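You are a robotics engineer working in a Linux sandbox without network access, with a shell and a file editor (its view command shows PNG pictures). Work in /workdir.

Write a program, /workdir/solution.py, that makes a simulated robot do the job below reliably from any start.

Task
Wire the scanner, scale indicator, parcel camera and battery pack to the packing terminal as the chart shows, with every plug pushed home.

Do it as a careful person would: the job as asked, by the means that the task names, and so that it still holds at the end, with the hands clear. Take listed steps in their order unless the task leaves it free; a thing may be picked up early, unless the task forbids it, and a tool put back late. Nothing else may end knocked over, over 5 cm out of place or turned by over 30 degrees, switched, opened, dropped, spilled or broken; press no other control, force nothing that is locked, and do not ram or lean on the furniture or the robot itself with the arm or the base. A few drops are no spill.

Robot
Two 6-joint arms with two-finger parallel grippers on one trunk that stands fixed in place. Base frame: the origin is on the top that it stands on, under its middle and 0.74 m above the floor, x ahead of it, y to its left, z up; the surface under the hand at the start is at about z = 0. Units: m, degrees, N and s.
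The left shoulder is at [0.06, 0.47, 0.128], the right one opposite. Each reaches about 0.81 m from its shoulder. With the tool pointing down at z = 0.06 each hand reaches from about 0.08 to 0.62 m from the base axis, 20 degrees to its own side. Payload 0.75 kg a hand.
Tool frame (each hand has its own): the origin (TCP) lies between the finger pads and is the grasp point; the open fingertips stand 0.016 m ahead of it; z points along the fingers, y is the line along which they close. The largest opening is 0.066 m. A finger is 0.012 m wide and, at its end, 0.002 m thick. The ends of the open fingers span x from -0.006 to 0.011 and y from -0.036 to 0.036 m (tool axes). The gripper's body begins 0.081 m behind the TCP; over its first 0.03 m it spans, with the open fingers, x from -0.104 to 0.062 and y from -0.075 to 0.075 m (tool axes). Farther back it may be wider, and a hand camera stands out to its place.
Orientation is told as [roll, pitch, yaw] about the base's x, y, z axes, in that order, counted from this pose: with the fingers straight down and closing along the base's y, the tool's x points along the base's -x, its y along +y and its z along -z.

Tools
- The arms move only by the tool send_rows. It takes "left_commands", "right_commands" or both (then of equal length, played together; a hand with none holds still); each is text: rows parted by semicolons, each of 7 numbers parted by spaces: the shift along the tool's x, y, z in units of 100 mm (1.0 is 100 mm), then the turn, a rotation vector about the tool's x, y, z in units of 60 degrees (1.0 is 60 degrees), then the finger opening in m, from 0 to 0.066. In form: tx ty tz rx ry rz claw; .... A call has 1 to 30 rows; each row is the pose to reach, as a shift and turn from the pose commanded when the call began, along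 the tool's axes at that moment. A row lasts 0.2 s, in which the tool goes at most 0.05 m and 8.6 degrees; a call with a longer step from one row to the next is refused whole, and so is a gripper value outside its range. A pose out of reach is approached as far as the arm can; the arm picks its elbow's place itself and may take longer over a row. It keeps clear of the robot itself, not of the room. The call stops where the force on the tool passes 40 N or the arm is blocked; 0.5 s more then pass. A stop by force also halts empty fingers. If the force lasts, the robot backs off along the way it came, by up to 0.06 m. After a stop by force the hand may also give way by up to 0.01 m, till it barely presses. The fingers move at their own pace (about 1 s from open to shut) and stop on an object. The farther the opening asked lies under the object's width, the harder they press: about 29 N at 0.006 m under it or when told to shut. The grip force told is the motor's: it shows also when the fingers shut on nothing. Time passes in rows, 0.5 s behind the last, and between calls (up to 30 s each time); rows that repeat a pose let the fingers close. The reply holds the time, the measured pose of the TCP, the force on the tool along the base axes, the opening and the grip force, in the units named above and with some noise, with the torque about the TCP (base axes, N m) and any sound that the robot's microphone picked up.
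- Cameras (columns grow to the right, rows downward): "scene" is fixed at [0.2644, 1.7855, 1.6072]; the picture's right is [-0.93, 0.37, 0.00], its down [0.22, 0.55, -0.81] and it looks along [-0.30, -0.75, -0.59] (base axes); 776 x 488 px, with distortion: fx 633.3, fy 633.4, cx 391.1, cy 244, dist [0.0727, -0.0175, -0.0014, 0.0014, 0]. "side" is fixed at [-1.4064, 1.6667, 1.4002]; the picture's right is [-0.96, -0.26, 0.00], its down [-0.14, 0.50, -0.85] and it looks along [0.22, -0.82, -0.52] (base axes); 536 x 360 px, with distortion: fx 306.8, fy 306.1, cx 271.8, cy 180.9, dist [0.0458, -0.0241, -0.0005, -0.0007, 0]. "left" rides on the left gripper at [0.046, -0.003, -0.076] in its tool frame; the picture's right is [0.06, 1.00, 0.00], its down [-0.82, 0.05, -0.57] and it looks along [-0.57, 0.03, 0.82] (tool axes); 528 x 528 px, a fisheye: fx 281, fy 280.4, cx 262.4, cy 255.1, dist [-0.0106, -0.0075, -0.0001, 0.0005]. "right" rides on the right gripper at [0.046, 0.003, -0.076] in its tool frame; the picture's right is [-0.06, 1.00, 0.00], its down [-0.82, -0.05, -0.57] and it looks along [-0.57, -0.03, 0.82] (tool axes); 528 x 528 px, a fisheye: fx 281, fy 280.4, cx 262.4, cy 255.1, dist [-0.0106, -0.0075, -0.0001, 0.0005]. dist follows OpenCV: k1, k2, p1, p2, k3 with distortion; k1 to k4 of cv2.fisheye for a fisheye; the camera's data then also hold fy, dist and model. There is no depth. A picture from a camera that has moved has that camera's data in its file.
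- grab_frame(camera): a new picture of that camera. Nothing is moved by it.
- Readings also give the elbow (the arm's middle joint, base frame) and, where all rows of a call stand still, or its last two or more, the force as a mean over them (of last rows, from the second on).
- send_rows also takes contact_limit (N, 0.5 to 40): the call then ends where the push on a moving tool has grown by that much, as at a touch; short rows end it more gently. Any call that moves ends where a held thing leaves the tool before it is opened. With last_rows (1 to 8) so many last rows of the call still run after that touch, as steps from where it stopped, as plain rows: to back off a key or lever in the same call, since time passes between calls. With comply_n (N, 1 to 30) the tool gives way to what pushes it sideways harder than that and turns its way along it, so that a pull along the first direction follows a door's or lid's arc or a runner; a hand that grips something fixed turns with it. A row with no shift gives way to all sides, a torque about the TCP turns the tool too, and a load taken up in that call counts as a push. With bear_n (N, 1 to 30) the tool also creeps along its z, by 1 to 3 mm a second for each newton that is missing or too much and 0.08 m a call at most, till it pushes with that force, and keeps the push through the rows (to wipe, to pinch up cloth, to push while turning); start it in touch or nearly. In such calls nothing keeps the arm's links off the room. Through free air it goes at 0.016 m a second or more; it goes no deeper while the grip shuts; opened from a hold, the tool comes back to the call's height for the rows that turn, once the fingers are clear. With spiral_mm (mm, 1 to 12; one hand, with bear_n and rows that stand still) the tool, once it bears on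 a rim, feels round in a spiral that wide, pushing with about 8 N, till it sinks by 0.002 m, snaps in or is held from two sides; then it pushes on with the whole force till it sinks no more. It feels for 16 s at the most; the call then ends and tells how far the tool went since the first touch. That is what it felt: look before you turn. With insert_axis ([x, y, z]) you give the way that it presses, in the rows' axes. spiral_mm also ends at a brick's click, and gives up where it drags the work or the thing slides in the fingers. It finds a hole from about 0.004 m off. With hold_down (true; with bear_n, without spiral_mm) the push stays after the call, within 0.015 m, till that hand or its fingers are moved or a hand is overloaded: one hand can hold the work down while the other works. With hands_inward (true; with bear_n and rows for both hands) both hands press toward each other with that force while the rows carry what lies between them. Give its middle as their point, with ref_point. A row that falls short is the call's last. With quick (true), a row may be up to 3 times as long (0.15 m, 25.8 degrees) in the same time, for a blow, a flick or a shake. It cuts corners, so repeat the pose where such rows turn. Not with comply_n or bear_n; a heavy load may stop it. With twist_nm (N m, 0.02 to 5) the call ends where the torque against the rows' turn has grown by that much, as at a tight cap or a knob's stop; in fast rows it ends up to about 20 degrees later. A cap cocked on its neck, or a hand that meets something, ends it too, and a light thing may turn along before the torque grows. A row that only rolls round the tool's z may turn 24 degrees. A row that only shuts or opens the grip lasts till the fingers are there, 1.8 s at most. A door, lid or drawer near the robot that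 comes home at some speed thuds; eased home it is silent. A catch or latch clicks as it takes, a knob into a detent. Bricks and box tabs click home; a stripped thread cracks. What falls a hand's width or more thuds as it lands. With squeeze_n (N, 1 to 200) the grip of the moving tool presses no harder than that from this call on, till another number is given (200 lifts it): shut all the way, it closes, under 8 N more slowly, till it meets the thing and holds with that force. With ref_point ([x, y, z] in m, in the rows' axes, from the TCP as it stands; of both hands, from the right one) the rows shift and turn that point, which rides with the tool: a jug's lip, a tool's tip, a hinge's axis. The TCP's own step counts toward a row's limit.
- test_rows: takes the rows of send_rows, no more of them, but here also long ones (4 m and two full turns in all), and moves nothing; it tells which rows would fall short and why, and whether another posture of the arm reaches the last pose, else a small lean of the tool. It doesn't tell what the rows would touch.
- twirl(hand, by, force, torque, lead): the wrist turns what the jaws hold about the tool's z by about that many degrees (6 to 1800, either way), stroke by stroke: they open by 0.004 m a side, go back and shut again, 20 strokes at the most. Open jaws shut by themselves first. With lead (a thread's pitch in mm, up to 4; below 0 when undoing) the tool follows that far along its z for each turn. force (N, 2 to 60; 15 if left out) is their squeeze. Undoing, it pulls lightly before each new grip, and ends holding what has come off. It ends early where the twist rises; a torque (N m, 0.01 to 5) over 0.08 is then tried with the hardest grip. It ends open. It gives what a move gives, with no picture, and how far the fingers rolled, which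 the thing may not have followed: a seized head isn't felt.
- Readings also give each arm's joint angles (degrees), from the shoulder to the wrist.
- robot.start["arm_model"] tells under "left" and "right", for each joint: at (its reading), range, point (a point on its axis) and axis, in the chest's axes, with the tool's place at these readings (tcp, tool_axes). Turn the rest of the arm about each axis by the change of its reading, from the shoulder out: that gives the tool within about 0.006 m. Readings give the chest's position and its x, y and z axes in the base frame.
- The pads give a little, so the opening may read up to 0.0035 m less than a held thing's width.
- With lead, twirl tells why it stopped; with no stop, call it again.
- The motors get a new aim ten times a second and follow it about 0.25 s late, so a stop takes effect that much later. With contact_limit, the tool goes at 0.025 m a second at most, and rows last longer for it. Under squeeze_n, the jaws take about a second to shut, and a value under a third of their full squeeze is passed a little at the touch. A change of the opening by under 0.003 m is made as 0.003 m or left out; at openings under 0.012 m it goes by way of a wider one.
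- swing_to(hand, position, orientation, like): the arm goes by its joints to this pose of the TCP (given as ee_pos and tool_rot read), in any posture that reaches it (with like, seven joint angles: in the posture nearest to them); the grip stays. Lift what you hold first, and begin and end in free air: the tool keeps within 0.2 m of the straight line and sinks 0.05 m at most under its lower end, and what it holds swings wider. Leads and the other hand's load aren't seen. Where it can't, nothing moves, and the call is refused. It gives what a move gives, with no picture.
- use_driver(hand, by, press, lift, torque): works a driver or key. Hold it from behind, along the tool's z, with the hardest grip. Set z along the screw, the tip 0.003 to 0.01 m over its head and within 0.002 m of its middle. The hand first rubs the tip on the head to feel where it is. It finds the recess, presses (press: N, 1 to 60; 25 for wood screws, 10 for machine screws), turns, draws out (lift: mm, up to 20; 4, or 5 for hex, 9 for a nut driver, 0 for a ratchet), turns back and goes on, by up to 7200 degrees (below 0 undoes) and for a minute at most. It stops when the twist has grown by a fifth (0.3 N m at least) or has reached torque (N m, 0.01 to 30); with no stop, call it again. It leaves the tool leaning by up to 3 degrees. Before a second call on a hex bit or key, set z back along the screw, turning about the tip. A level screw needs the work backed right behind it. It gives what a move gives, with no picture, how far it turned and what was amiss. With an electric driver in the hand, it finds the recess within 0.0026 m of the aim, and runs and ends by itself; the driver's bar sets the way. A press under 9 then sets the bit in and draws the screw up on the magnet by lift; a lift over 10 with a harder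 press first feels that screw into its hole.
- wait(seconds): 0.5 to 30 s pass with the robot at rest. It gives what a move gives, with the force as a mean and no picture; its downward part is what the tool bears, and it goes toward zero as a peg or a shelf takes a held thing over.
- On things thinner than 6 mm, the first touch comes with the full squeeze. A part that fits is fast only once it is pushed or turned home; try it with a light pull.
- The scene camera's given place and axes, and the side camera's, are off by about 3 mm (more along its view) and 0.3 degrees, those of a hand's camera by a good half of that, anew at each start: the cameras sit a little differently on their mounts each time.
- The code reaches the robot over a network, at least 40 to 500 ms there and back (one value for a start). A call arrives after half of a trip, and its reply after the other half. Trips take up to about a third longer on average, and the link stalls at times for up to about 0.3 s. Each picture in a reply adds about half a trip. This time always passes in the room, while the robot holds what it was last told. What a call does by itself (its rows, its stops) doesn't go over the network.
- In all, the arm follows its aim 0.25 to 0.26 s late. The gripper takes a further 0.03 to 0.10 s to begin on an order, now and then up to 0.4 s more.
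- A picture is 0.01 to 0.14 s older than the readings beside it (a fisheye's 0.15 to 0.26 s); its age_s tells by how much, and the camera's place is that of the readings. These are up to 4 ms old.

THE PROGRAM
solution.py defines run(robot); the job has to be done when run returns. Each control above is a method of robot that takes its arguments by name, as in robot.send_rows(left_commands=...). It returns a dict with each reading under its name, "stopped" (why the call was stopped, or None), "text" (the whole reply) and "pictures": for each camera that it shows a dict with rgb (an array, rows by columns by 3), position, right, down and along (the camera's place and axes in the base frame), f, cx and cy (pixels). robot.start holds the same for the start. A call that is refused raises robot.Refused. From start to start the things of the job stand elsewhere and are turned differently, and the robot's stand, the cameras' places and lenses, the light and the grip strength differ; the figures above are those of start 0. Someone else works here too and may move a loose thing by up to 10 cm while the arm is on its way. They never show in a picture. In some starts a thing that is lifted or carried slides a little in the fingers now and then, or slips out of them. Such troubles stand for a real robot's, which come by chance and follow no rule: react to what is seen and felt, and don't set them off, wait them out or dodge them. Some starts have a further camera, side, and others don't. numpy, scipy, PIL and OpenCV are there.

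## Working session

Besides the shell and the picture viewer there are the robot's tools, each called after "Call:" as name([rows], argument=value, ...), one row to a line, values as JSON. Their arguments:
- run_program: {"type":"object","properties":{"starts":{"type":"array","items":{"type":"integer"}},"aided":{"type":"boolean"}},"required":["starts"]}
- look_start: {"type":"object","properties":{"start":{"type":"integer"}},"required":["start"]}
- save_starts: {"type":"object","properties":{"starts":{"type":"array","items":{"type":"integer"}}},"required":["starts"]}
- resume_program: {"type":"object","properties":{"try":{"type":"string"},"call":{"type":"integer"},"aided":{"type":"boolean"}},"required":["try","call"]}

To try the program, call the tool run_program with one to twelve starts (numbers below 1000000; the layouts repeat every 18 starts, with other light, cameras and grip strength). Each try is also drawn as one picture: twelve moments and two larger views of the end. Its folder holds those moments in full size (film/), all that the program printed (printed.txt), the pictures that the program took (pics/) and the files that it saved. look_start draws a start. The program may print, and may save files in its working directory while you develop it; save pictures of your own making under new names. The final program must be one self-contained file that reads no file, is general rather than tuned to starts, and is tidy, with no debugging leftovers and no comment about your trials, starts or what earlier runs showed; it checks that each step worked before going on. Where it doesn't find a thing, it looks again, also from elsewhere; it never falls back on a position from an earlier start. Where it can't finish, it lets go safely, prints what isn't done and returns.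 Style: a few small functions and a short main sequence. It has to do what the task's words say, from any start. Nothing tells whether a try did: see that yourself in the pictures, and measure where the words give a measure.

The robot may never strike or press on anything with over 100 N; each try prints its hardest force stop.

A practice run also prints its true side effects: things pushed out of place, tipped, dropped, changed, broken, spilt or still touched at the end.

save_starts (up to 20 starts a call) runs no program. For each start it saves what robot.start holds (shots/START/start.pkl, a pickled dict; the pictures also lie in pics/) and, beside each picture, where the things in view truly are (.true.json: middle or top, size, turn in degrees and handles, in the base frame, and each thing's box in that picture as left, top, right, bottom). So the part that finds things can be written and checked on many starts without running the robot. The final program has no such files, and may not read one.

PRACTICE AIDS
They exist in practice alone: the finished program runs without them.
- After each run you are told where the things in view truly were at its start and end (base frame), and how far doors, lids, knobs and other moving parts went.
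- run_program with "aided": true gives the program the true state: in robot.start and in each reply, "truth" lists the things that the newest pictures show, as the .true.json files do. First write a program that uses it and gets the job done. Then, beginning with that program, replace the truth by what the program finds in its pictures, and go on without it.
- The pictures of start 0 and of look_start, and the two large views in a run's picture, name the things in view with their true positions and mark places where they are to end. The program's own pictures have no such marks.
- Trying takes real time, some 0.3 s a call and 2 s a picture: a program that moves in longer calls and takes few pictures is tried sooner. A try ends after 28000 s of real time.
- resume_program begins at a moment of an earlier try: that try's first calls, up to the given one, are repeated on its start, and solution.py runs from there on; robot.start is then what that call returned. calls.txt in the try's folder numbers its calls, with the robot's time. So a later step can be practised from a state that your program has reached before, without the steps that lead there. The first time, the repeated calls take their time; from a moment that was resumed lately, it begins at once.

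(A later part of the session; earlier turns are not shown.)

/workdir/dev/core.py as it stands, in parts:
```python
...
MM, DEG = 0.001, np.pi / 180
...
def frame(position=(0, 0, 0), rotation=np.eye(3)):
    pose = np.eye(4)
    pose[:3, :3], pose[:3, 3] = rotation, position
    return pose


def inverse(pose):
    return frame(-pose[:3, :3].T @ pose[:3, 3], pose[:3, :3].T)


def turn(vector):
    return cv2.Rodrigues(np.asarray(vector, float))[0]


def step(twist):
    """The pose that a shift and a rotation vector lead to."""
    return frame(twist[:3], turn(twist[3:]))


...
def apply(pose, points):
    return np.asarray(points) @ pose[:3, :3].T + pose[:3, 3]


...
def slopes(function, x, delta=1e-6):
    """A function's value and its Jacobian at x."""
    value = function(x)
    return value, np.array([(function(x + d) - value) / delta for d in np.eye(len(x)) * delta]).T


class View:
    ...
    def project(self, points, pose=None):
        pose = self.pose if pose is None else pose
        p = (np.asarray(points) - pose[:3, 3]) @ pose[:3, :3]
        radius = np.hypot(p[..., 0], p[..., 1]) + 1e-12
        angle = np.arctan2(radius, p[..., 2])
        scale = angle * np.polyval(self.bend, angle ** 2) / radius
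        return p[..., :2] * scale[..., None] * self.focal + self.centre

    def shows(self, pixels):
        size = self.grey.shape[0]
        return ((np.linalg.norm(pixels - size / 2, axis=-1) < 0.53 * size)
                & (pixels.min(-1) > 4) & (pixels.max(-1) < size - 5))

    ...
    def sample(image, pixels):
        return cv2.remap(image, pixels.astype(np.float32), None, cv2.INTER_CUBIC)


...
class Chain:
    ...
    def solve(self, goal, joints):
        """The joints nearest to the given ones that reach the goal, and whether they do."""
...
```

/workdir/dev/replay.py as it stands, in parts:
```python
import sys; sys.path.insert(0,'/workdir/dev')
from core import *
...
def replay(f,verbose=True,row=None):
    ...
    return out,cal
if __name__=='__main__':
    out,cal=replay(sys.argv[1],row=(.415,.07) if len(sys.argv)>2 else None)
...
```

View /workdir/view/p1.png

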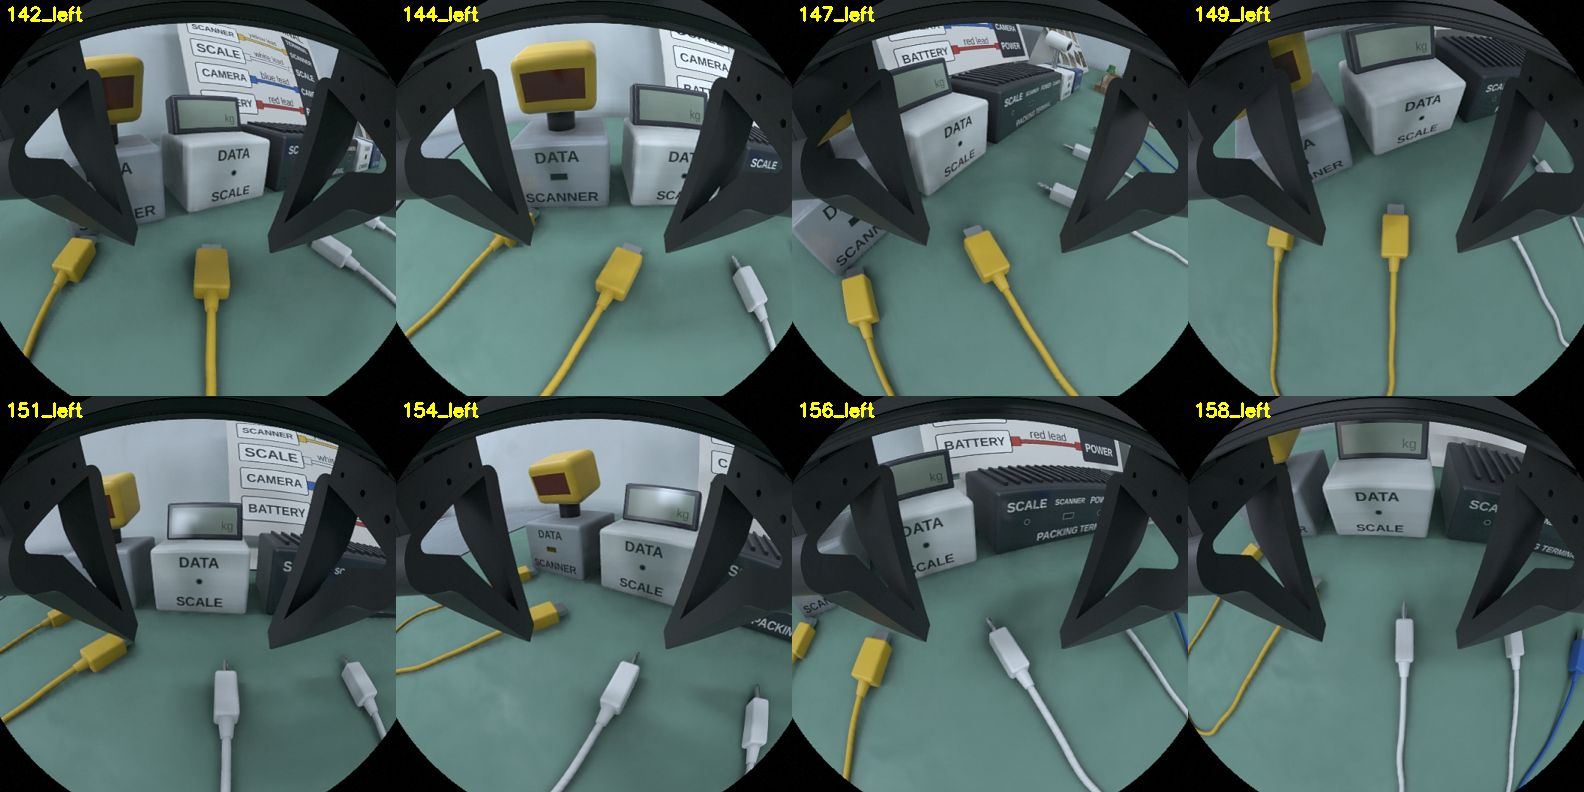

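View /workdir/view/p2.png

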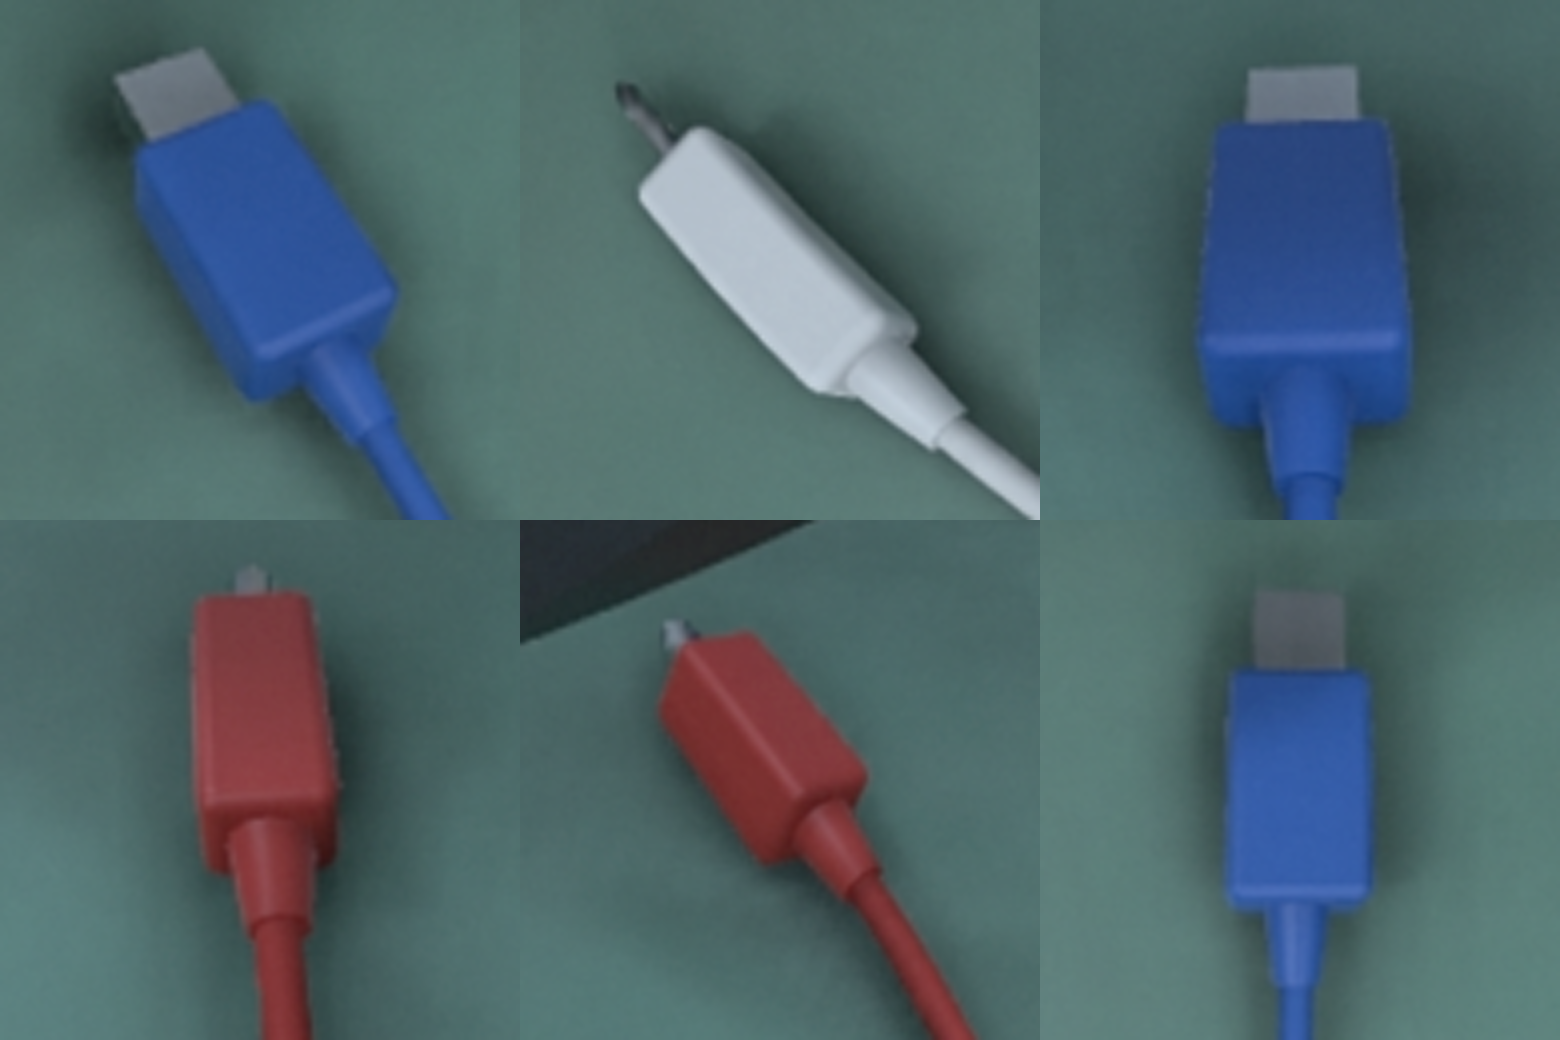

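```bash
cd /workdir; cat > dev/plugs.py <<'E'
from core import *
from collections import namedtuple
from itertools import product
# ---------------------------------------------------------------- plugs in pictures

Lead = namedtuple("Lead", "name half tip sockets hue contrast")
LEADS = [  # half the plug's body, its tip's length, y of the device's and the terminal's socket, colour
    Lead("yellow", (15 * MM, 9 * MM, 6 * MM), 9 * MM, (265 * MM, 25 * MM), (0.5, -0.92), (0.4, 0.6, -1.0)),
    Lead("white", (15 * MM, 6 * MM, 6 * MM), 14 * MM, (165 * MM, 75 * MM), (0.3, 0.11), (0.7, 0.0, 0.3)),
    Lead("blue", (15 * MM, 9 * MM, 7 * MM), 13 * MM, (-165 * MM, -75 * MM), (-0.2, 0.7), (-0.3, -0.7, 1.0)),
    Lead("red", (15 * MM, 6.5 * MM, 6.5 * MM), 10 * MM, (-265 * MM, -25 * MM), (1.35, 0.06), (1.0, -0.6, -0.4))]
ROUNDING = 1.6 * MM
RELIEF = np.array([[-15, 4.0], [-27, 2.7]]) * MM  # place along the plug and radius, at both ends


class Colours:
    """A view's colours against the table's, and which lead each pixel may belong to."""

    def __init__(self, view):
        self.view = view
        grid = np.mgrid[-0.3:-0.01:0.01, -0.4:0.4:0.01, 0:1].reshape(3, -1).T
        pixels = view.project(grid)
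        table = view.sample(view.rgb, pixels[view.shows(pixels)][None])[0]
        green = table[table[:, 1] > 1.2 * table[:, 0] + 3]
        self.ratio = view.rgb / np.median(green if len(green) > 30 else table, axis=0).astype(np.float32)
        soft = np.log(cv2.GaussianBlur(self.ratio, (0, 0), 0.8) + 0.03)
        hue = soft[..., ::2] - soft[..., 1:2]
        distances = [np.linalg.norm(hue - lead.hue, axis=2) for lead in LEADS]
        nearest, bright = np.argmin(distances, axis=0), soft.max(2)
        self.masks = {}
        for i, lead in enumerate(LEADS):
            telling = bright > 0.3 if lead.name == "white" else (distances[i] < np.linalg.norm(hue, axis=2)) & (bright > -0.5)
            self.masks[lead] = ((nearest == i) & telling).astype(np.uint8)

    @lru_cache(8)
    def contrast(self, lead):
        return cv2.GaussianBlur(self.ratio @ np.float32(lead.contrast), (0, 0), 0.6)


def unit(vectors):
    return vectors / (np.linalg.norm(vectors, axis=-1, keepdims=True) + 1e-12)


def outline(lead, eye):
    """Points on the plug's outline as seen from eye, with outward normals, all in the plug's frame."""
    core, points, normals = np.array(lead.half) - ROUNDING, [], []
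    for axis, first, second in product(range(3), (-1, 1), (-1, 1)):
        corner = core * np.roll([0, first, second], axis)
        facing = np.delete((eye - corner) * corner, axis) > 0
        if facing[0] != facing[1]:
            along = np.eye(3)[axis]
            normal = unit(np.cross(along, eye - corner))
            normal *= np.sign(normal @ corner)
            for s in np.linspace(-0.9, 0.9, 12 if axis == 0 else 8) * core[axis]:
                points.append(corner + s * along + ROUNDING * normal)
                normals.append(normal)
    points, normals = np.array(points), np.array(normals)
    tail = np.outer(np.linspace(RELIEF[0, 0], RELIEF[1, 0] - 10 * MM, 12), [1, 0, 0])
    gaps = np.linalg.norm(np.cross(unit(points - eye)[:, None], tail - eye), axis=2).min(1)
    clear = gaps > RELIEF[0, 1] + 1 * MM
    points, normals = list(points[clear]), list(normals[clear])
    for share, side in product(np.linspace(0.15, 0.85, 5), (-1, 1)):
        x, radius = RELIEF[0] + share * (RELIEF[1] - RELIEF[0])
        normal = side * unit(np.cross([1, 0, 0], eye))
        point = np.array([x, 0, 0]) + radius * normal
        spans = np.sort((np.outer([-1, 1], lead.half) + np.outer([-1, 1], [1 * MM] * 3) - eye) / (point - eye + 1e-9), axis=0)
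        if spans[0].max() > spans[1].min():
            points.append(point)
            normals.append(normal)
    return np.array(points), np.array(normals)


def edges(colours, lead, pose, reach):
    """Outline points, their directions in the picture, the edge's pixels and whether one was found."""
    view = colours.view
    points, normals = outline(lead, apply(inverse(pose), view.pose[:3, 3]))
    pixels = view.project(apply(pose, points))
    outward = unit(view.project(apply(pose, points + 0.2 * MM * normals)) - pixels)
    offsets = np.arange(-reach - 3, reach + 3.1, 0.5)
    profile = view.sample(colours.contrast(lead), pixels[:, None] + offsets[:, None] * outward[:, None])
    fall = profile[:, 5:-7] - profile[:, 7:-5]
    beyond = np.maximum(profile[:, 12:] - (1.0 if lead.name == "white" else 0.0), 0)
    merit = (fall - 0.3 * beyond) * np.exp(-0.5 * (offsets[6:-6] / reach) ** 2)
    peak = np.zeros(fall.shape, bool)
    peak[:, 1:-1] = (fall[:, 1:-1] >= fall[:, :-2]) & (fall[:, 1:-1] > fall[:, 2:])
    rows, best = np.arange(len(points)), np.where(peak, merit, -9)[:, 1:-1].argmax(1) + 1
    a, b, c = (fall[rows, best + i] for i in (-1, 0, 1))
    shift = offsets[6:-6][best] + 0.25 * np.clip((a - c) / (a - 2 * b + c - 1e-9), -1, 1)
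    found = peak[rows, best] & (merit[rows, best] > 0.04) & view.shows(pixels)
    return points, outward, pixels + shift[:, None] * outward, found


def fit_plug(colours, lead, prior, spread, reaches=(8, 5, 3, 2)):
    """The plug's pose that fits its outline best, and the share of the outline that agrees."""
    view, twist, belief = colours.view, np.zeros(6), np.diag(np.asarray(spread) ** -2.0)
    for reach in reaches:
        points, outward, pixels, found = edges(colours, lead, prior @ step(twist), reach)
        for scale in (reach / 2, reach / 3, reach / 4):
            miss, jacobian = slopes(lambda t: ((view.project(apply(prior @ step(t), points)) - pixels) * outward).sum(1), twist)
            weight = found * (1.5 / scale) ** 2 / (1 + (miss / scale) ** 2) ** 2
            twist = twist - np.linalg.solve(belief + (jacobian.T * weight) @ jacobian, jacobian.T @ (weight * miss) + belief @ twist)
    return prior @ step(twist), float(np.mean(found & (abs(miss) < 0.8)))


def lying(lead, x, y, heading, on_edge=False):
    return frame([x, y, lead.half[1 if on_edge else 2]], turn([0, 0, heading]) @ turn([on_edge * np.pi / 2, 0, 0]))


def thick_spots(colours, lead):
    """Places over the table where the lead's colour is too wide to be its cable."""
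    view = colours.view
    grid = np.mgrid[-0.42:-0.008:0.002, -0.55:0.55:0.002, 0:1][..., 0].transpose(1, 2, 0) + [0, 0, lead.half[2]]
    pixels, distance = view.project(grid), np.linalg.norm(grid - view.pose[:3, 3], axis=2)
    width = view.sample(cv2.distanceTransform(colours.masks[lead], cv2.DIST_L2, 5), pixels) * distance / view.focal[0]
    width = cv2.GaussianBlur(width * view.shows(pixels) * (distance < 0.42), (0, 0), 1.5)
    spots = (width == cv2.dilate(width, np.ones((17, 17)))) & (width > 3.2 * MM) & (width < 14 * MM)
    return grid[spots][np.argsort(-width[spots])][:6]


def rough_pose(colours, lead, spot):
    """The lying pose round the spot at which the lead's colour fills the body and not its surroundings."""
    view, (length, width, height) = colours.view, lead.half
    body = np.array(list(product(np.linspace(-0.85, 0.85, 6), (-0.7, 0, 0.7), (-0.7, 0.8)))) * lead.half
    tail = np.outer([-20 * MM, -23 * MM, -26 * MM, -30 * MM], [1, 0, 0])
    round_it = np.array([(x, s * (width + 5 * MM), 0) for x in np.linspace(-25, 20, 8) * MM for s in (-1, 1)]
                        + [(length + d * MM, y * width, height) for d in (4, 8) for y in (-0.6, 0, 0.6)])
    weights = np.r_[[1 / len(body)] * len(body), [0.3 / len(tail)] * len(tail), [-0.7 / len(round_it)] * len(round_it)]
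    poses = [lying(lead, *spot[:2], heading) @ frame([x * MM, y * MM, 0])
             for heading in np.arange(0, 360, 10) * DEG for x in range(-9, 10, 3) for y in (-2, 0, 2)]
    points = np.vstack([body, tail, round_it])
    mask = cv2.GaussianBlur(np.float32(colours.masks[lead]), (0, 0), 1.0)
    return poses[(view.sample(mask, view.project([apply(pose, points) for pose in poses])) @ weights).argmax()]


ON_TABLE = np.r_[5 * MM, 5 * MM, 0.7 * MM, 1.5 * DEG, 1.5 * DEG, 15 * DEG]


def lying_plugs(colours, lead):
    """Pose and agreement of each plug of this lead that the view shows on the table, best first."""
    fits = [fit_plug(colours, lead, rough_pose(colours, lead, spot), ON_TABLE) for spot in thick_spots(colours, lead)]
    return sorted(fits, key=lambda fit: -fit[1])
E
cat > dev/tplugs.py <<'E'
import sys; sys.path.insert(0,'/workdir/dev')
from replay import *
from plugs import *
def draw(im,view,lead,pose,col,sc):
    p,_=outline(lead,apply(inverse(pose),view.pose[:3,3]))
    for u in view.project(apply(pose,np.vstack([p,[[lead.half[0]+lead.tip,0,0]]]))): cv2.circle(im,tuple(np.int32((u+.5)*sc*16-8)),16,col,-1,cv2.LINE_AA,4)
if __name__=='__main__':
    out,cal=replay(sys.argv[1],False,row=(.415,.07))
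    ims=[]
    for i,tag,h,v,row,truth in out:
        if tag!='plug': continue
        t=time.time(); c=Colours(v); im=cv2.resize(np.uint8(v.rgb[...,::-1]),None,fx=2,fy=2,interpolation=cv2.INTER_CUBIC)
        for lead in LEADS:
            for pose,q in lying_plugs(c,lead):
                tr=[th for th in truth if th['name']==lead.name+' plug']
                p=apply(pose,[(lead.tip-10*MM)/2*0+lead.tip/2,0,0])+[.423,.070,0]
                e=min([(np.linalg.norm(p-th['centre']),list((p-th['centre'])/MM),th['yaw']+90) for th in tr],default=(0,[0,0,0],0))
                ang=Rotation.from_matrix(pose[:3,:3]).as_euler('xyz',degrees=True)
                print(i,h[0],lead.name[0],round(q,2),pose[:3,3]/MM,ang,'err',np.array(e[1]),round(ang[2]-e[2],1),'d',round(np.linalg.norm(pose[:3,3]-v.pose[:3,3]),2))
                draw(im,v,lead,pose,(0,255,0) if q>.6 else (255,0,255),2)
        print(round(time.time()-t,2)); ims.append(im[::-1,::-1])
    pickle.dump(ims,open('/tmp/ims.pkl','wb'))
E
python dev/tplugs.py runs/004_start0/log.pkl
```

```text
126 l y 1.0 [-29.28 300.64   3.41] [ -1.47   0.26 -28.4 ] err [ 2.68 -1.5  -2.61] 0.6 d 0.14
126 l y 1.0 [-70.77 224.59   3.89] [ -0.7    0.96 -28.75] err [ 3.17 -2.58 -2.19] 0.3 d 0.12
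126 l w 0.71 [-95.72 139.2    4.57] [ 1.93 -1.12  4.29] err [ 4.26 -0.28 -1.3 ] 1.3 d 0.16
126 l w 0.39 [-108.48   48.28    5.12] [  0.15   0.57 -95.61] err [-21.16 -12.69  -0.95] -98.6 d 0.24
0.2
128 l y 1.0 [-68.95 223.75   3.41] [  1.18   1.34 -28.31] err [ 5.01 -3.38 -2.69] 0.7 d 0.13
128 l w 0.98 [-94.09 138.61   3.61] [ 0.2   0.22  2.94] err [ 5.9  -1.03 -2.42] -0.1 d 0.15
0.14
130 l y 0.98 [-69.39 223.48   3.5 ] [ -0.44   2.18 -29.42] err [ 4.53 -3.73 -2.67] -0.4 d 0.13
130 l y 0.98 [-27.61 299.35   3.55] [  0.48   1.18 -28.2 ] err [ 4.36 -2.78 -2.55] 0.8 d 0.14
130 l w 0.34 [-85.35  65.94   5.88] [  0.19  -0.6  109.22] err [ 0.35 18.55 -0.05] 106.2 d 0.24
130 l w 0.18 [-89.84 138.27   5.94] [ -0.12   0.27 -68.61] err [ 5.71 -8.25 -0.09] -71.6 d 0.18
0.19
132 l y 0.93 [-69.53 223.55   3.39] [ -0.22  -0.93 -28.47] err [ 4.43 -3.59 -2.54] 0.5 d 0.15
132 l y 0.34 [-44.29 307.94   5.49] [ -0.24  -0.58 -31.63] err [-12.46   5.59  -0.46] -2.6 d 0.17
0.14
134 l y 0.85 [-69.36 224.3    3.81] [ -2.98   1.01 -27.84] err [ 4.62 -2.81 -2.27] 1.2 d 0.15
134 l y 0.24 [-31.28 304.54   5.98] [ 0.13 -0.21 55.82] err [-0.75  8.26  0.  ] 84.8 d 0.23
134 l w 1.0 [-94.5  139.54   4.11] [-0.61  1.81  2.71] err [ 5.49 -0.13 -2.11] -0.3 d 0.11
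134 l w 0.92 [-89.2   53.15   3.39] [ 0.49  0.48  2.31] err [ 5.79 -0.56 -2.67] -0.7 d 0.15
0.18
136 l y 0.33 [-70.64 214.27   6.2 ] [   0.04   -0.01 -120.41] err [ -2.91 -14.61   0.2 ] -91.4 d 0.16
136 l y 0.32 [-21.9  300.68   5.91] [-0.34  0.08 64.3 ] err [ 8.05  4.73 -0.1 ] 93.3 d 0.25
136 l w 0.58 [-93.71 139.22   5.77] [ 2.04  0.63  3.33] err [ 6.28 -0.37 -0.3 ] 0.3 d 0.12
136 l w 0.55 [-90.81  54.36   5.41] [-0.35  0.33  3.36] err [ 4.18  0.77 -0.63] 0.4 d 0.14
136 l w 0.53 [ -6.85 498.75   6.4 ] [ -0.12  -1.85 -50.07] err [  90.64  353.39    0.62] -53.1 d 0.42
136 l w 0.18 [-144.05  410.96    6.39] [ -0.01  -0.02 135.69] err [-56.06 275.85   0.39] 132.7 d 0.31
136 l w 0.15 [-155.79  418.84    5.85] [  0.22   0.13  69.57] err [-60.34 285.4   -0.17] 66.6 d 0.32
0.24
138 l y 0.96 [-68.65 224.74   3.04] [ -1.17  -0.28 -29.34] err [ 5.27 -2.46 -2.94] -0.3 d 0.15
138 l y 0.06 [-37.55 298.23   6.04] [  -0.02    0.01 -170.65] err [-13.99  -2.5    0.04] -141.7 d 0.2
138 l w 0.98 [-94.16 139.56   3.79] [-1.21  1.49  2.63] err [ 5.83 -0.12 -2.39] -0.4 d 0.13
0.16
140 l y 0.33 [-21.22 300.85   5.84] [-1.03 -0.06 61.5 ] err [ 8.92  4.81 -0.15] 90.5 d 0.24
140 l w 0.95 [-94.71 139.31   4.48] [-0.76  0.07  2.73] err [ 5.28 -0.36 -1.53] -0.3 d 0.15
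140 l w 0.49 [-102.45   54.17    5.61] [-0.35 -0.72  0.02] err [-7.46  0.17 -0.31] -3.0 d 0.17
140 l b 0.47 [-110.27  -26.57    6.66] [ -0.01   0.9  -26.95] err [ 4.53 -0.52 -0.44] -1.0 d 0.22
0.18
142 l w 0.49 [-90.77  53.29   5.08] [ 0.83  1.15  5.76] err [ 4.19 -0.01 -1.06] 2.8 d 0.12
142 l b 1.0 [-109.08  -28.25    4.09] [ -1.85   0.93 -26.6 ] err [ 5.73 -2.16 -3.01] -0.6 d 0.11
142 l b 0.98 [-147.36 -106.      4.01] [  1.99  -0.05 -26.62] err [ 5.45 -2.92 -2.98] -0.6 d 0.15
0.16
144 l w 0.96 [-94.64 140.12   4.35] [-1.16  1.14  5.36] err [ 5.33  0.77 -1.79] 2.4 d 0.21
144 l w 0.16 [-95.    55.68   6.  ] [ 0.09 -0.09 13.61] err [-0.2   3.32  0.01] 10.6 d 0.15
144 l w 0.0 [-165.32   73.61    6.  ] [   0.    0.  130.] err [-81.82  24.97   0.  ] 127.0 d 0.14
144 l b 0.96 [-109.29  -28.16    4.46] [  0.42   1.36 -25.68] err [ 5.57 -1.98 -2.69] 0.3 d 0.12
144 l b 0.48 [-148.33 -104.6     6.4 ] [  0.11   0.32 -25.67] err [ 4.53 -1.41 -0.64] 0.3 d 0.13
0.2
146 l w 0.98 [-89.51  53.57   4.13] [ 0.49  1.69  3.58] err [ 5.48  0.   -2.08] 0.6 d 0.12
146 l b 0.98 [-109.73  -28.28    4.42] [  0.07   1.7  -26.6 ] err [ 5.08 -2.19 -2.77] -0.6 d 0.13
146 l r 0.51 [ -95.66 -265.42    6.07] [  -0.88    1.27 -111.76] err [-1.52 -0.06 -1.04] -146.8 d 0.32
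0.16
148 l w 0.96 [-94.7  139.39   4.35] [-0.2   0.65  4.44] err [ 5.28 -0.07 -1.73] 1.4 d 0.21
148 l w 0.26 [-90.93  55.56   5.68] [-0.    0.07 10.84] err [ 3.94  2.88 -0.33] 7.8 d 0.16
148 l b 0.9 [-110.11  -27.96    4.63] [ -0.48  -0.62 -26.36] err [ 4.71 -1.84 -2.3 ] -0.4 d 0.15
148 l b 0.36 [-163.29  -96.13    6.46] [  0.45  -0.54 -29.42] err [-10.63   6.68  -0.48] -3.4 d 0.17
0.18
152 r w 0.41 [ -45.   -387.76    6.07] [  0.22  -0.1  -30.32] err [  49.04 -445.29    0.08] -33.3 d 0.17
152 r w 0.2 [-159.1   -56.42    6.31] [-0.11 -0.29 77.74] err [ -69.61 -103.58    0.35] 74.7 d 0.27
152 r w 0.0 [-182. -164.    6.] [  0.   0. -90.] err [ -94. -225.    0.] -93.0 d 0.17
152 r b 0.74 [-148.16 -105.39    5.38] [ -3.02  -1.17 -28.46] err [ 4.56 -2.49 -1.49] -2.5 d 0.22
152 r r 0.98 [-145.22 -198.84    4.32] [-0.89  1.31 36.3 ] err [ 4.81  3.12 -2.79] 1.3 d 0.15
152 r r 0.71 [ -93.63 -267.74    5.86] [-0.27 -0.34 35.46] err [ 6.44  5.16 -1.11] 0.5 d 0.12
0.23
154 r r 0.87 [ -96.02 -269.44    5.09] [  0.33   0.88  35.3 ] err [ 4.06  3.44 -1.99] 0.3 d 0.13
0.12
156 r w 0.35 [ -63.   -411.16    6.02] [-0.51 -0.36 90.74] err [  24.91 -458.16    0.06] 87.7 d 0.2
156 r r 0.96 [-144.82 -199.15    4.89] [  0.84   1.82  35.96] err [ 5.23  2.79 -2.27] 1.0 d 0.14
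156 r r 0.93 [ -95.27 -269.34    4.24] [-0.89  2.15 34.16] err [ 4.87  3.47 -2.95] -0.8 d 0.13
0.16
158 r w 0.37 [ -26.92 -383.54    6.27] [ -0.31  -0.31 -55.23] err [  65.07 -443.29    0.31] -58.2 d 0.2
158 r w 0.34 [-149.17 -389.5     5.91] [ 0.64 -0.24 90.  ] err [ -61.17 -436.5    -0.07] 87.0 d 0.17
158 r r 0.77 [ -95.99 -269.78    4.83] [-1.58 -0.   35.29] err [ 4.09  3.11 -2.17] 0.3 d 0.14
158 r r 0.4 [-156.09 -208.34    6.18] [ 0.32 -0.53 37.33] err [-6.11 -6.31 -0.77] 2.3 d 0.16
0.18
160 r w 0.26 [-65.03 145.56   6.1 ] [-0.11  0.71 87.08] err [ 28.33  12.56   0.01] 84.1 d 0.42
160 r w 0.19 [-210.34  -34.97    6.4 ] [ 0.62 -0.32 58.08] err [-118.64  -83.03    0.44] 55.1 d 0.22
160 r w 0.1 [-221.37 -111.15    6.19] [ 0.52 -0.14 90.24] err [-133.4  -158.15    0.2 ] 87.2 d 0.16
160 r w 0.0 [-198. -148.    6.] [  0.   0. -40.] err [-104.64 -206.5     0.  ] -43.0 d 0.13
160 r r 0.96 [ -94.68 -269.62    3.95] [  0.34   1.39  33.89] err [ 5.47  3.17 -3.17] -1.1 d 0.15
160 r r 0.92 [-145.36 -199.34    4.53] [-0.5   0.33 34.9 ] err [ 4.74  2.52 -2.5 ] -0.1 d 0.12
0.22
162 r w 0.55 [-243.95  148.4     6.19] [  0.69  -0.14 -78.94] err [-149.61    1.53    0.2 ] -81.9 d 0.43
162 r b 0.95 [-110.7   -28.36    5.69] [ -2.75  -0.46 -26.37] err [ 4.13 -2.24 -1.25] -0.4 d 0.27
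162 r b 0.12 [-151.8  -100.73    6.97] [ -0.11   0.33 108.2 ] err [-6.83 11.45 -0.07] 134.2 d 0.19
162 r r 1.0 [ -95.17 -269.57    4.02] [-1.25  0.96 34.67] err [ 4.95  3.27 -3.07] -0.3 d 0.14
162 r r 0.96 [-145.43 -199.32    4.92] [  0.79   1.33  35.65] err [ 4.63  2.6  -2.19] 0.7 d 0.13
0.21
164 r w 0.45 [ -89.14 -396.86    5.81] [-0.27 -0.5  92.68] err [  -1.46 -443.87   -0.13] 89.7 d 0.25
164 r w 0.0 [-196.99 -143.46    6.  ] [  0.   0. -40.] err [-103.63 -201.96    0.  ] -43.0 d 0.13
164 r w 0.0 [-171.    -63.73    6.  ] [  0.   0.  30.] err [ -76.94 -114.23    0.  ] 27.0 d 0.18
164 r w 0.0 [-199.6  -115.23    6.  ] [  0.   0.  30.] err [-105.54 -165.73    0.  ] 27.0 d 0.15
164 r b 0.96 [-147.73 -104.4     4.8 ] [ -1.91  -1.22 -27.22] err [ 5.05 -1.37 -2.06] -1.2 d 0.16
164 r b 0.12 [-122.52  -40.43    6.9 ] [  -0.24    0.07 -115.33] err [-16.3 -17.3  -0.1] -89.3 d 0.22
164 r r 0.96 [-144.91 -199.03    4.36] [-0.96  1.95 34.16] err [ 5.22  2.78 -2.81] -0.8 d 0.13
0.24
166 r w 0.0 [-252.5 -228.6    6. ] [  0.   0. -60.] err [-161.   -288.66    0.  ] -63.0 d 0.16
166 r r 0.86 [-145.42 -199.09    4.52] [-0.13 -0.25 35.47] err [ 4.65  2.81 -2.45] 0.5 d 0.15
166 r r 0.42 [-110.88 -279.77    6.15] [-0.39 -0.91 38.52] err [-10.97  -6.66  -0.77] 3.5 d 0.17
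0.16
168 r w 0.65 [ -37.27 -451.27    6.04] [ -0.09   0.02 -79.84] err [  51.96 -512.16    0.03] -82.8 d 0.42
168 r w 0.0 [-182.97  -57.18    6.  ] [   0.    0. -110.] err [ -97.37 -117.76    0.  ] -113.0 d 0.09
168 r b 1.0 [-108.33  -27.25    4.14] [ -1.14   0.05 -26.2 ] err [ 6.5  -1.12 -2.87] -0.2 d 0.14
168 r b 1.0 [-146.61 -105.37    4.06] [ -0.21   0.92 -26.28] err [ 6.22 -2.24 -3.05] -0.3 d 0.11
168 r r 0.2 [-154.62 -202.4     6.37] [ 0.29 -0.33 27.78] err [-4.19 -1.07 -0.6 ] -7.2 d 0.16
0.2
170 r w 0.29 [-101.38   63.99    6.26] [-0.05 -1.12 16.91] err [-6.68 12.03  0.39] 13.9 d 0.22
170 r w 0.06 [-169.89   10.22    5.99] [-0.    0.2  12.06] err [-75.05 -42.32  -0.04] 9.1 d 0.15
170 r w 0.04 [-205.83  -97.45    6.02] [  0.     0.02 -88.61] err [-117.66 -158.44    0.01] -91.6 d 0.09
170 r b 1.0 [-147.18 -104.94    4.56] [ -0.37   0.82 -25.86] err [ 5.67 -1.78 -2.53] 0.1 d 0.12
170 r b 0.16 [-128.33  -20.88    6.95] [ -0.21  -0.24 -20.43] err [-13.24   5.85  -0.03] 5.6 d 0.15
170 r r 0.91 [-144.69 -199.95    4.5 ] [  1.66   0.37  34.99] err [ 5.41  1.92 -2.53] -0.0 d 0.15
170 r r 0.18 [-105.86 -284.18    6.57] [ -0.21   0.28 -88.57] err [ -9.73 -19.18  -0.45] -123.6 d 0.23
0.25
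172 r w 0.56 [-142.4  -453.21    6.3 ] [  0.23  -0.27 -84.62] err [ -53.75 -514.17    0.34] -87.6 d 0.41
172 r w 0.0 [-221.4  -87.5    6. ] [  0.   0. -30.] err [-127.34 -145.      0.  ] -33.0 d 0.12
172 r b 0.98 [-147.57 -105.68    4.26] [ -0.13   0.79 -26.47] err [ 5.25 -2.58 -2.83] -0.5 d 0.12
172 r b 0.64 [-110.3   -27.85    5.42] [  0.2    0.25 -26.47] err [ 4.52 -1.75 -1.61] -0.5 d 0.13
172 r r 0.91 [-145.29 -200.65    4.4 ] [ 1.39 -2.04 38.02] err [ 4.65  1.42 -2.42] 3.0 d 0.18
172 r r 0.8 [ -96.58 -270.66    5.08] [ 2.68 -1.01 37.76] err [ 3.37  2.4  -1.83] 2.8 d 0.25
0.23
174 r w 0.0 [-185.64  -25.95    6.  ] [  0.   0. -20.] err [-91.06 -82.34   0.  ] -23.0 d 0.14
174 r b 0.97 [-147.68 -105.32    3.9 ] [ -0.34  -0.29 -26.08] err [ 5.16 -2.18 -3.06] -0.1 d 0.13
174 r b 0.67 [-109.95  -27.99    5.05] [  0.86  -0.96 -27.3 ] err [ 4.82 -1.97 -1.84] -1.3 d 0.16
0.16
```

```bash
cd /workdir; cat > dev/shape.py <<'E'
import sys; sys.path.insert(0,'/workdir/dev')
from replay import *
from plugs import *
import plugs
from scipy.optimize import least_squares
out,cal=replay('runs/004_start0/log.pkl',False,row=(.415,.07))
obs={l.name:[] for l in LEADS}
for i,tag,h,v,row,truth in out:
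    if tag!='plug': continue
    c=Colours(v)
    for lead in LEADS:
        for pose,q in lying_plugs(c,lead):
            if q>.7:
                pose,q=fit_plug(c,lead,pose,np.r_[5,5,5,50,50,50]*MM)
                obs[lead.name].append((v,c,pose))
def sil(p,half,r,rel,eye,kinds):
    pass
for lead in LEADS:
    O=obs[lead.name]; ys=sorted(o[2][1,3] for o in O); mid=(ys[0]+ys[-1])/2
    ids=[int(o[2][1,3]>mid) for o in O]
    data=[]
    for (v,c,pose),k in zip(O,ids):
        pts,outw,pix,found=edges(c,lead,pose,2)
        _,nr=outline(lead,apply(inverse(pose),v.pose[:3,3]))
        isrel=pts[:,0]<-15.6*MM
        inner=pts-plugs.ROUNDING*nr
        data.append((v,k,inner[found]/(np.array(lead.half)-plugs.ROUNDING),nr[found],outw[found],pix[found],isrel[found],pts[found]))
    P0=[[o[2] for o,k in zip(O,ids) if k==j][0] for j in (0,1)]
    def res(x):
        half=x[12:15]*MM; r=x[15]*MM; R=[]
        for n,(v,k,u,nr,outw,pix,isrel,pts) in enumerate(data):
            p=u*(half-r)+r*nr
            rad=(x[16]+x[17]*(pts[:,0]/MM+15))*MM
            p[isrel]=(np.c_[pts[:,0],0*rad,0*rad]+rad[:,None]*nr)[isrel]
            d=x[19+3*n:22+3*n]
            e=((v.project(apply(P0[k]@step(x[6*k:6*k+6]*np.r_[[MM]*3,[DEG]*3]),p)+d*MM)-pix)*outw).sum(1)+x[18]
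            R+= [e/.25,d/.4]
        return np.hstack(R+[[x[18]/.1]])
    x0=np.r_[np.zeros(12),np.array(lead.half)/MM,1.6,4,.1,0,np.zeros(3*len(data))]
    s=least_squares(res,x0,loss='soft_l1'); x=s.x
    print(lead.name,len(data),'half',x[12:15],'r',round(x[15],2),'relief',x[16:18],'bias',round(x[18],2),'rms',round(np.std(s.fun)*.25,2))
    for k in (0,1):
        P=P0[k]@step(x[6*k:6*k+6]*np.r_[[MM]*3,[DEG]*3]); print('   ',sum(np.array(ids)==k),P[:3,3]/MM,Rotation.from_matrix(P[:3,:3]).as_euler('xyz',degrees=True))
    print('   shift rms',x[19:].reshape(-1,3).std(0))
E
python dev/shape.py; python - <<'E'
import json,glob
for f in glob.glob('/workdir/shots/0/pics/*scene.true.json'):
    for t in json.load(open(f))['things']:
        if 'plug' in t['name']: print(t)
E
```

```text
yellow 8 half [ 14.93   9.01   6.11] r 2.05 relief [ 4.04  0.12] bias -0.14 rms 0.22
    6 [-69.5  223.99   4.04] [ -0.27   0.15 -28.72]
    2 [-29.26 299.78   4.4 ] [ -1.    -0.52 -29.25]
   shift rms [ 0.75  0.48  0.27]
white 9 half [ 14.97   5.97   5.96] r 1.9 relief [ 4.03  0.12] bias -0.07 rms 0.18
    2 [-89.58  53.72   4.08] [-1.28 -0.2   3.01]
    7 [-94.62 139.58   4.4 ] [ 0.1   0.06  3.06]
   shift rms [ 0.43  0.19  0.2 ]
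blue 13 half [ 14.9    8.98   7.05] r 1.9 relief [ 4.04  0.12] bias -0.25 rms 0.23
    7 [-147.96 -104.94    5.46] [ -0.35   0.14 -26.22]
    6 [-110.08  -27.86    5.42] [ -0.69   0.1  -26.18]
   shift rms [ 0.3   0.25  0.3 ]
red 15 half [ 14.96   6.57   6.6 ] r 2.03 relief [ 4.06  0.11] bias -0.28 rms 0.28
    7 [ -95.71 -269.44    4.57] [-0.22  0.21 35.02]
    8 [-145.31 -199.43    5.14] [-0.02  0.21 35.03]
   shift rms [ 0.27  0.53  0.49]
{'name': 'yellow plug', 'centre': [0.395, 0.37, 0.006], 'size': [0.018, 0.012, 0.049], 'yaw': -119.0, 'tilt': 90, 'foot_top_z': [0.0, 0.012], 'box': [176, 413, 192, 420]}
{'name': 'yellow plug', 'centre': [0.353, 0.295, 0.006], 'size': [0.018, 0.012, 0.049], 'yaw': -119.0, 'tilt': 90, 'foot_top_z': [0.0, 0.012], 'box': [187, 390, 203, 398]}
{'name': 'white plug', 'centre': [0.33, 0.21, 0.006], 'size': [0.012, 0.012, 0.054], 'yaw': -87.0, 'tilt': 90, 'foot_top_z': [0.0, 0.012], 'box': [190, 370, 208, 377]}
{'name': 'white plug', 'centre': [0.335, 0.124, 0.006], 'size': [0.012, 0.012, 0.054], 'yaw': -87.0, 'tilt': 90, 'foot_top_z': [0.0, 0.012], 'box': [186, 352, 202, 360]}
{'name': 'blue plug', 'centre': [0.314, 0.041, 0.007], 'size': [0.018, 0.014, 0.053], 'yaw': -116.0, 'tilt': 90, 'foot_top_z': [0.0, 0.014], 'box': [189, 335, 205, 342]}
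{'name': 'blue plug', 'centre': [0.276, -0.036, 0.007], 'size': [0.018, 0.014, 0.053], 'yaw': -116.0, 'tilt': 90, 'foot_top_z': [0.0, 0.014], 'box': [197, 318, 212, 325]}
{'name': 'red plug', 'centre': [0.277, -0.129, 0.007], 'size': [0.013, 0.013, 0.05], 'yaw': -55.0, 'tilt': 90, 'foot_top_z': [0.0, 0.013], 'box': [200, 301, 206, 309]}
{'name': 'red plug', 'centre': [0.327, -0.2, 0.007], 'size': [0.013, 0.013, 0.05], 'yaw': -55.0, 'tilt': 90, 'foot_top_z': [0.0, 0.013]}
```

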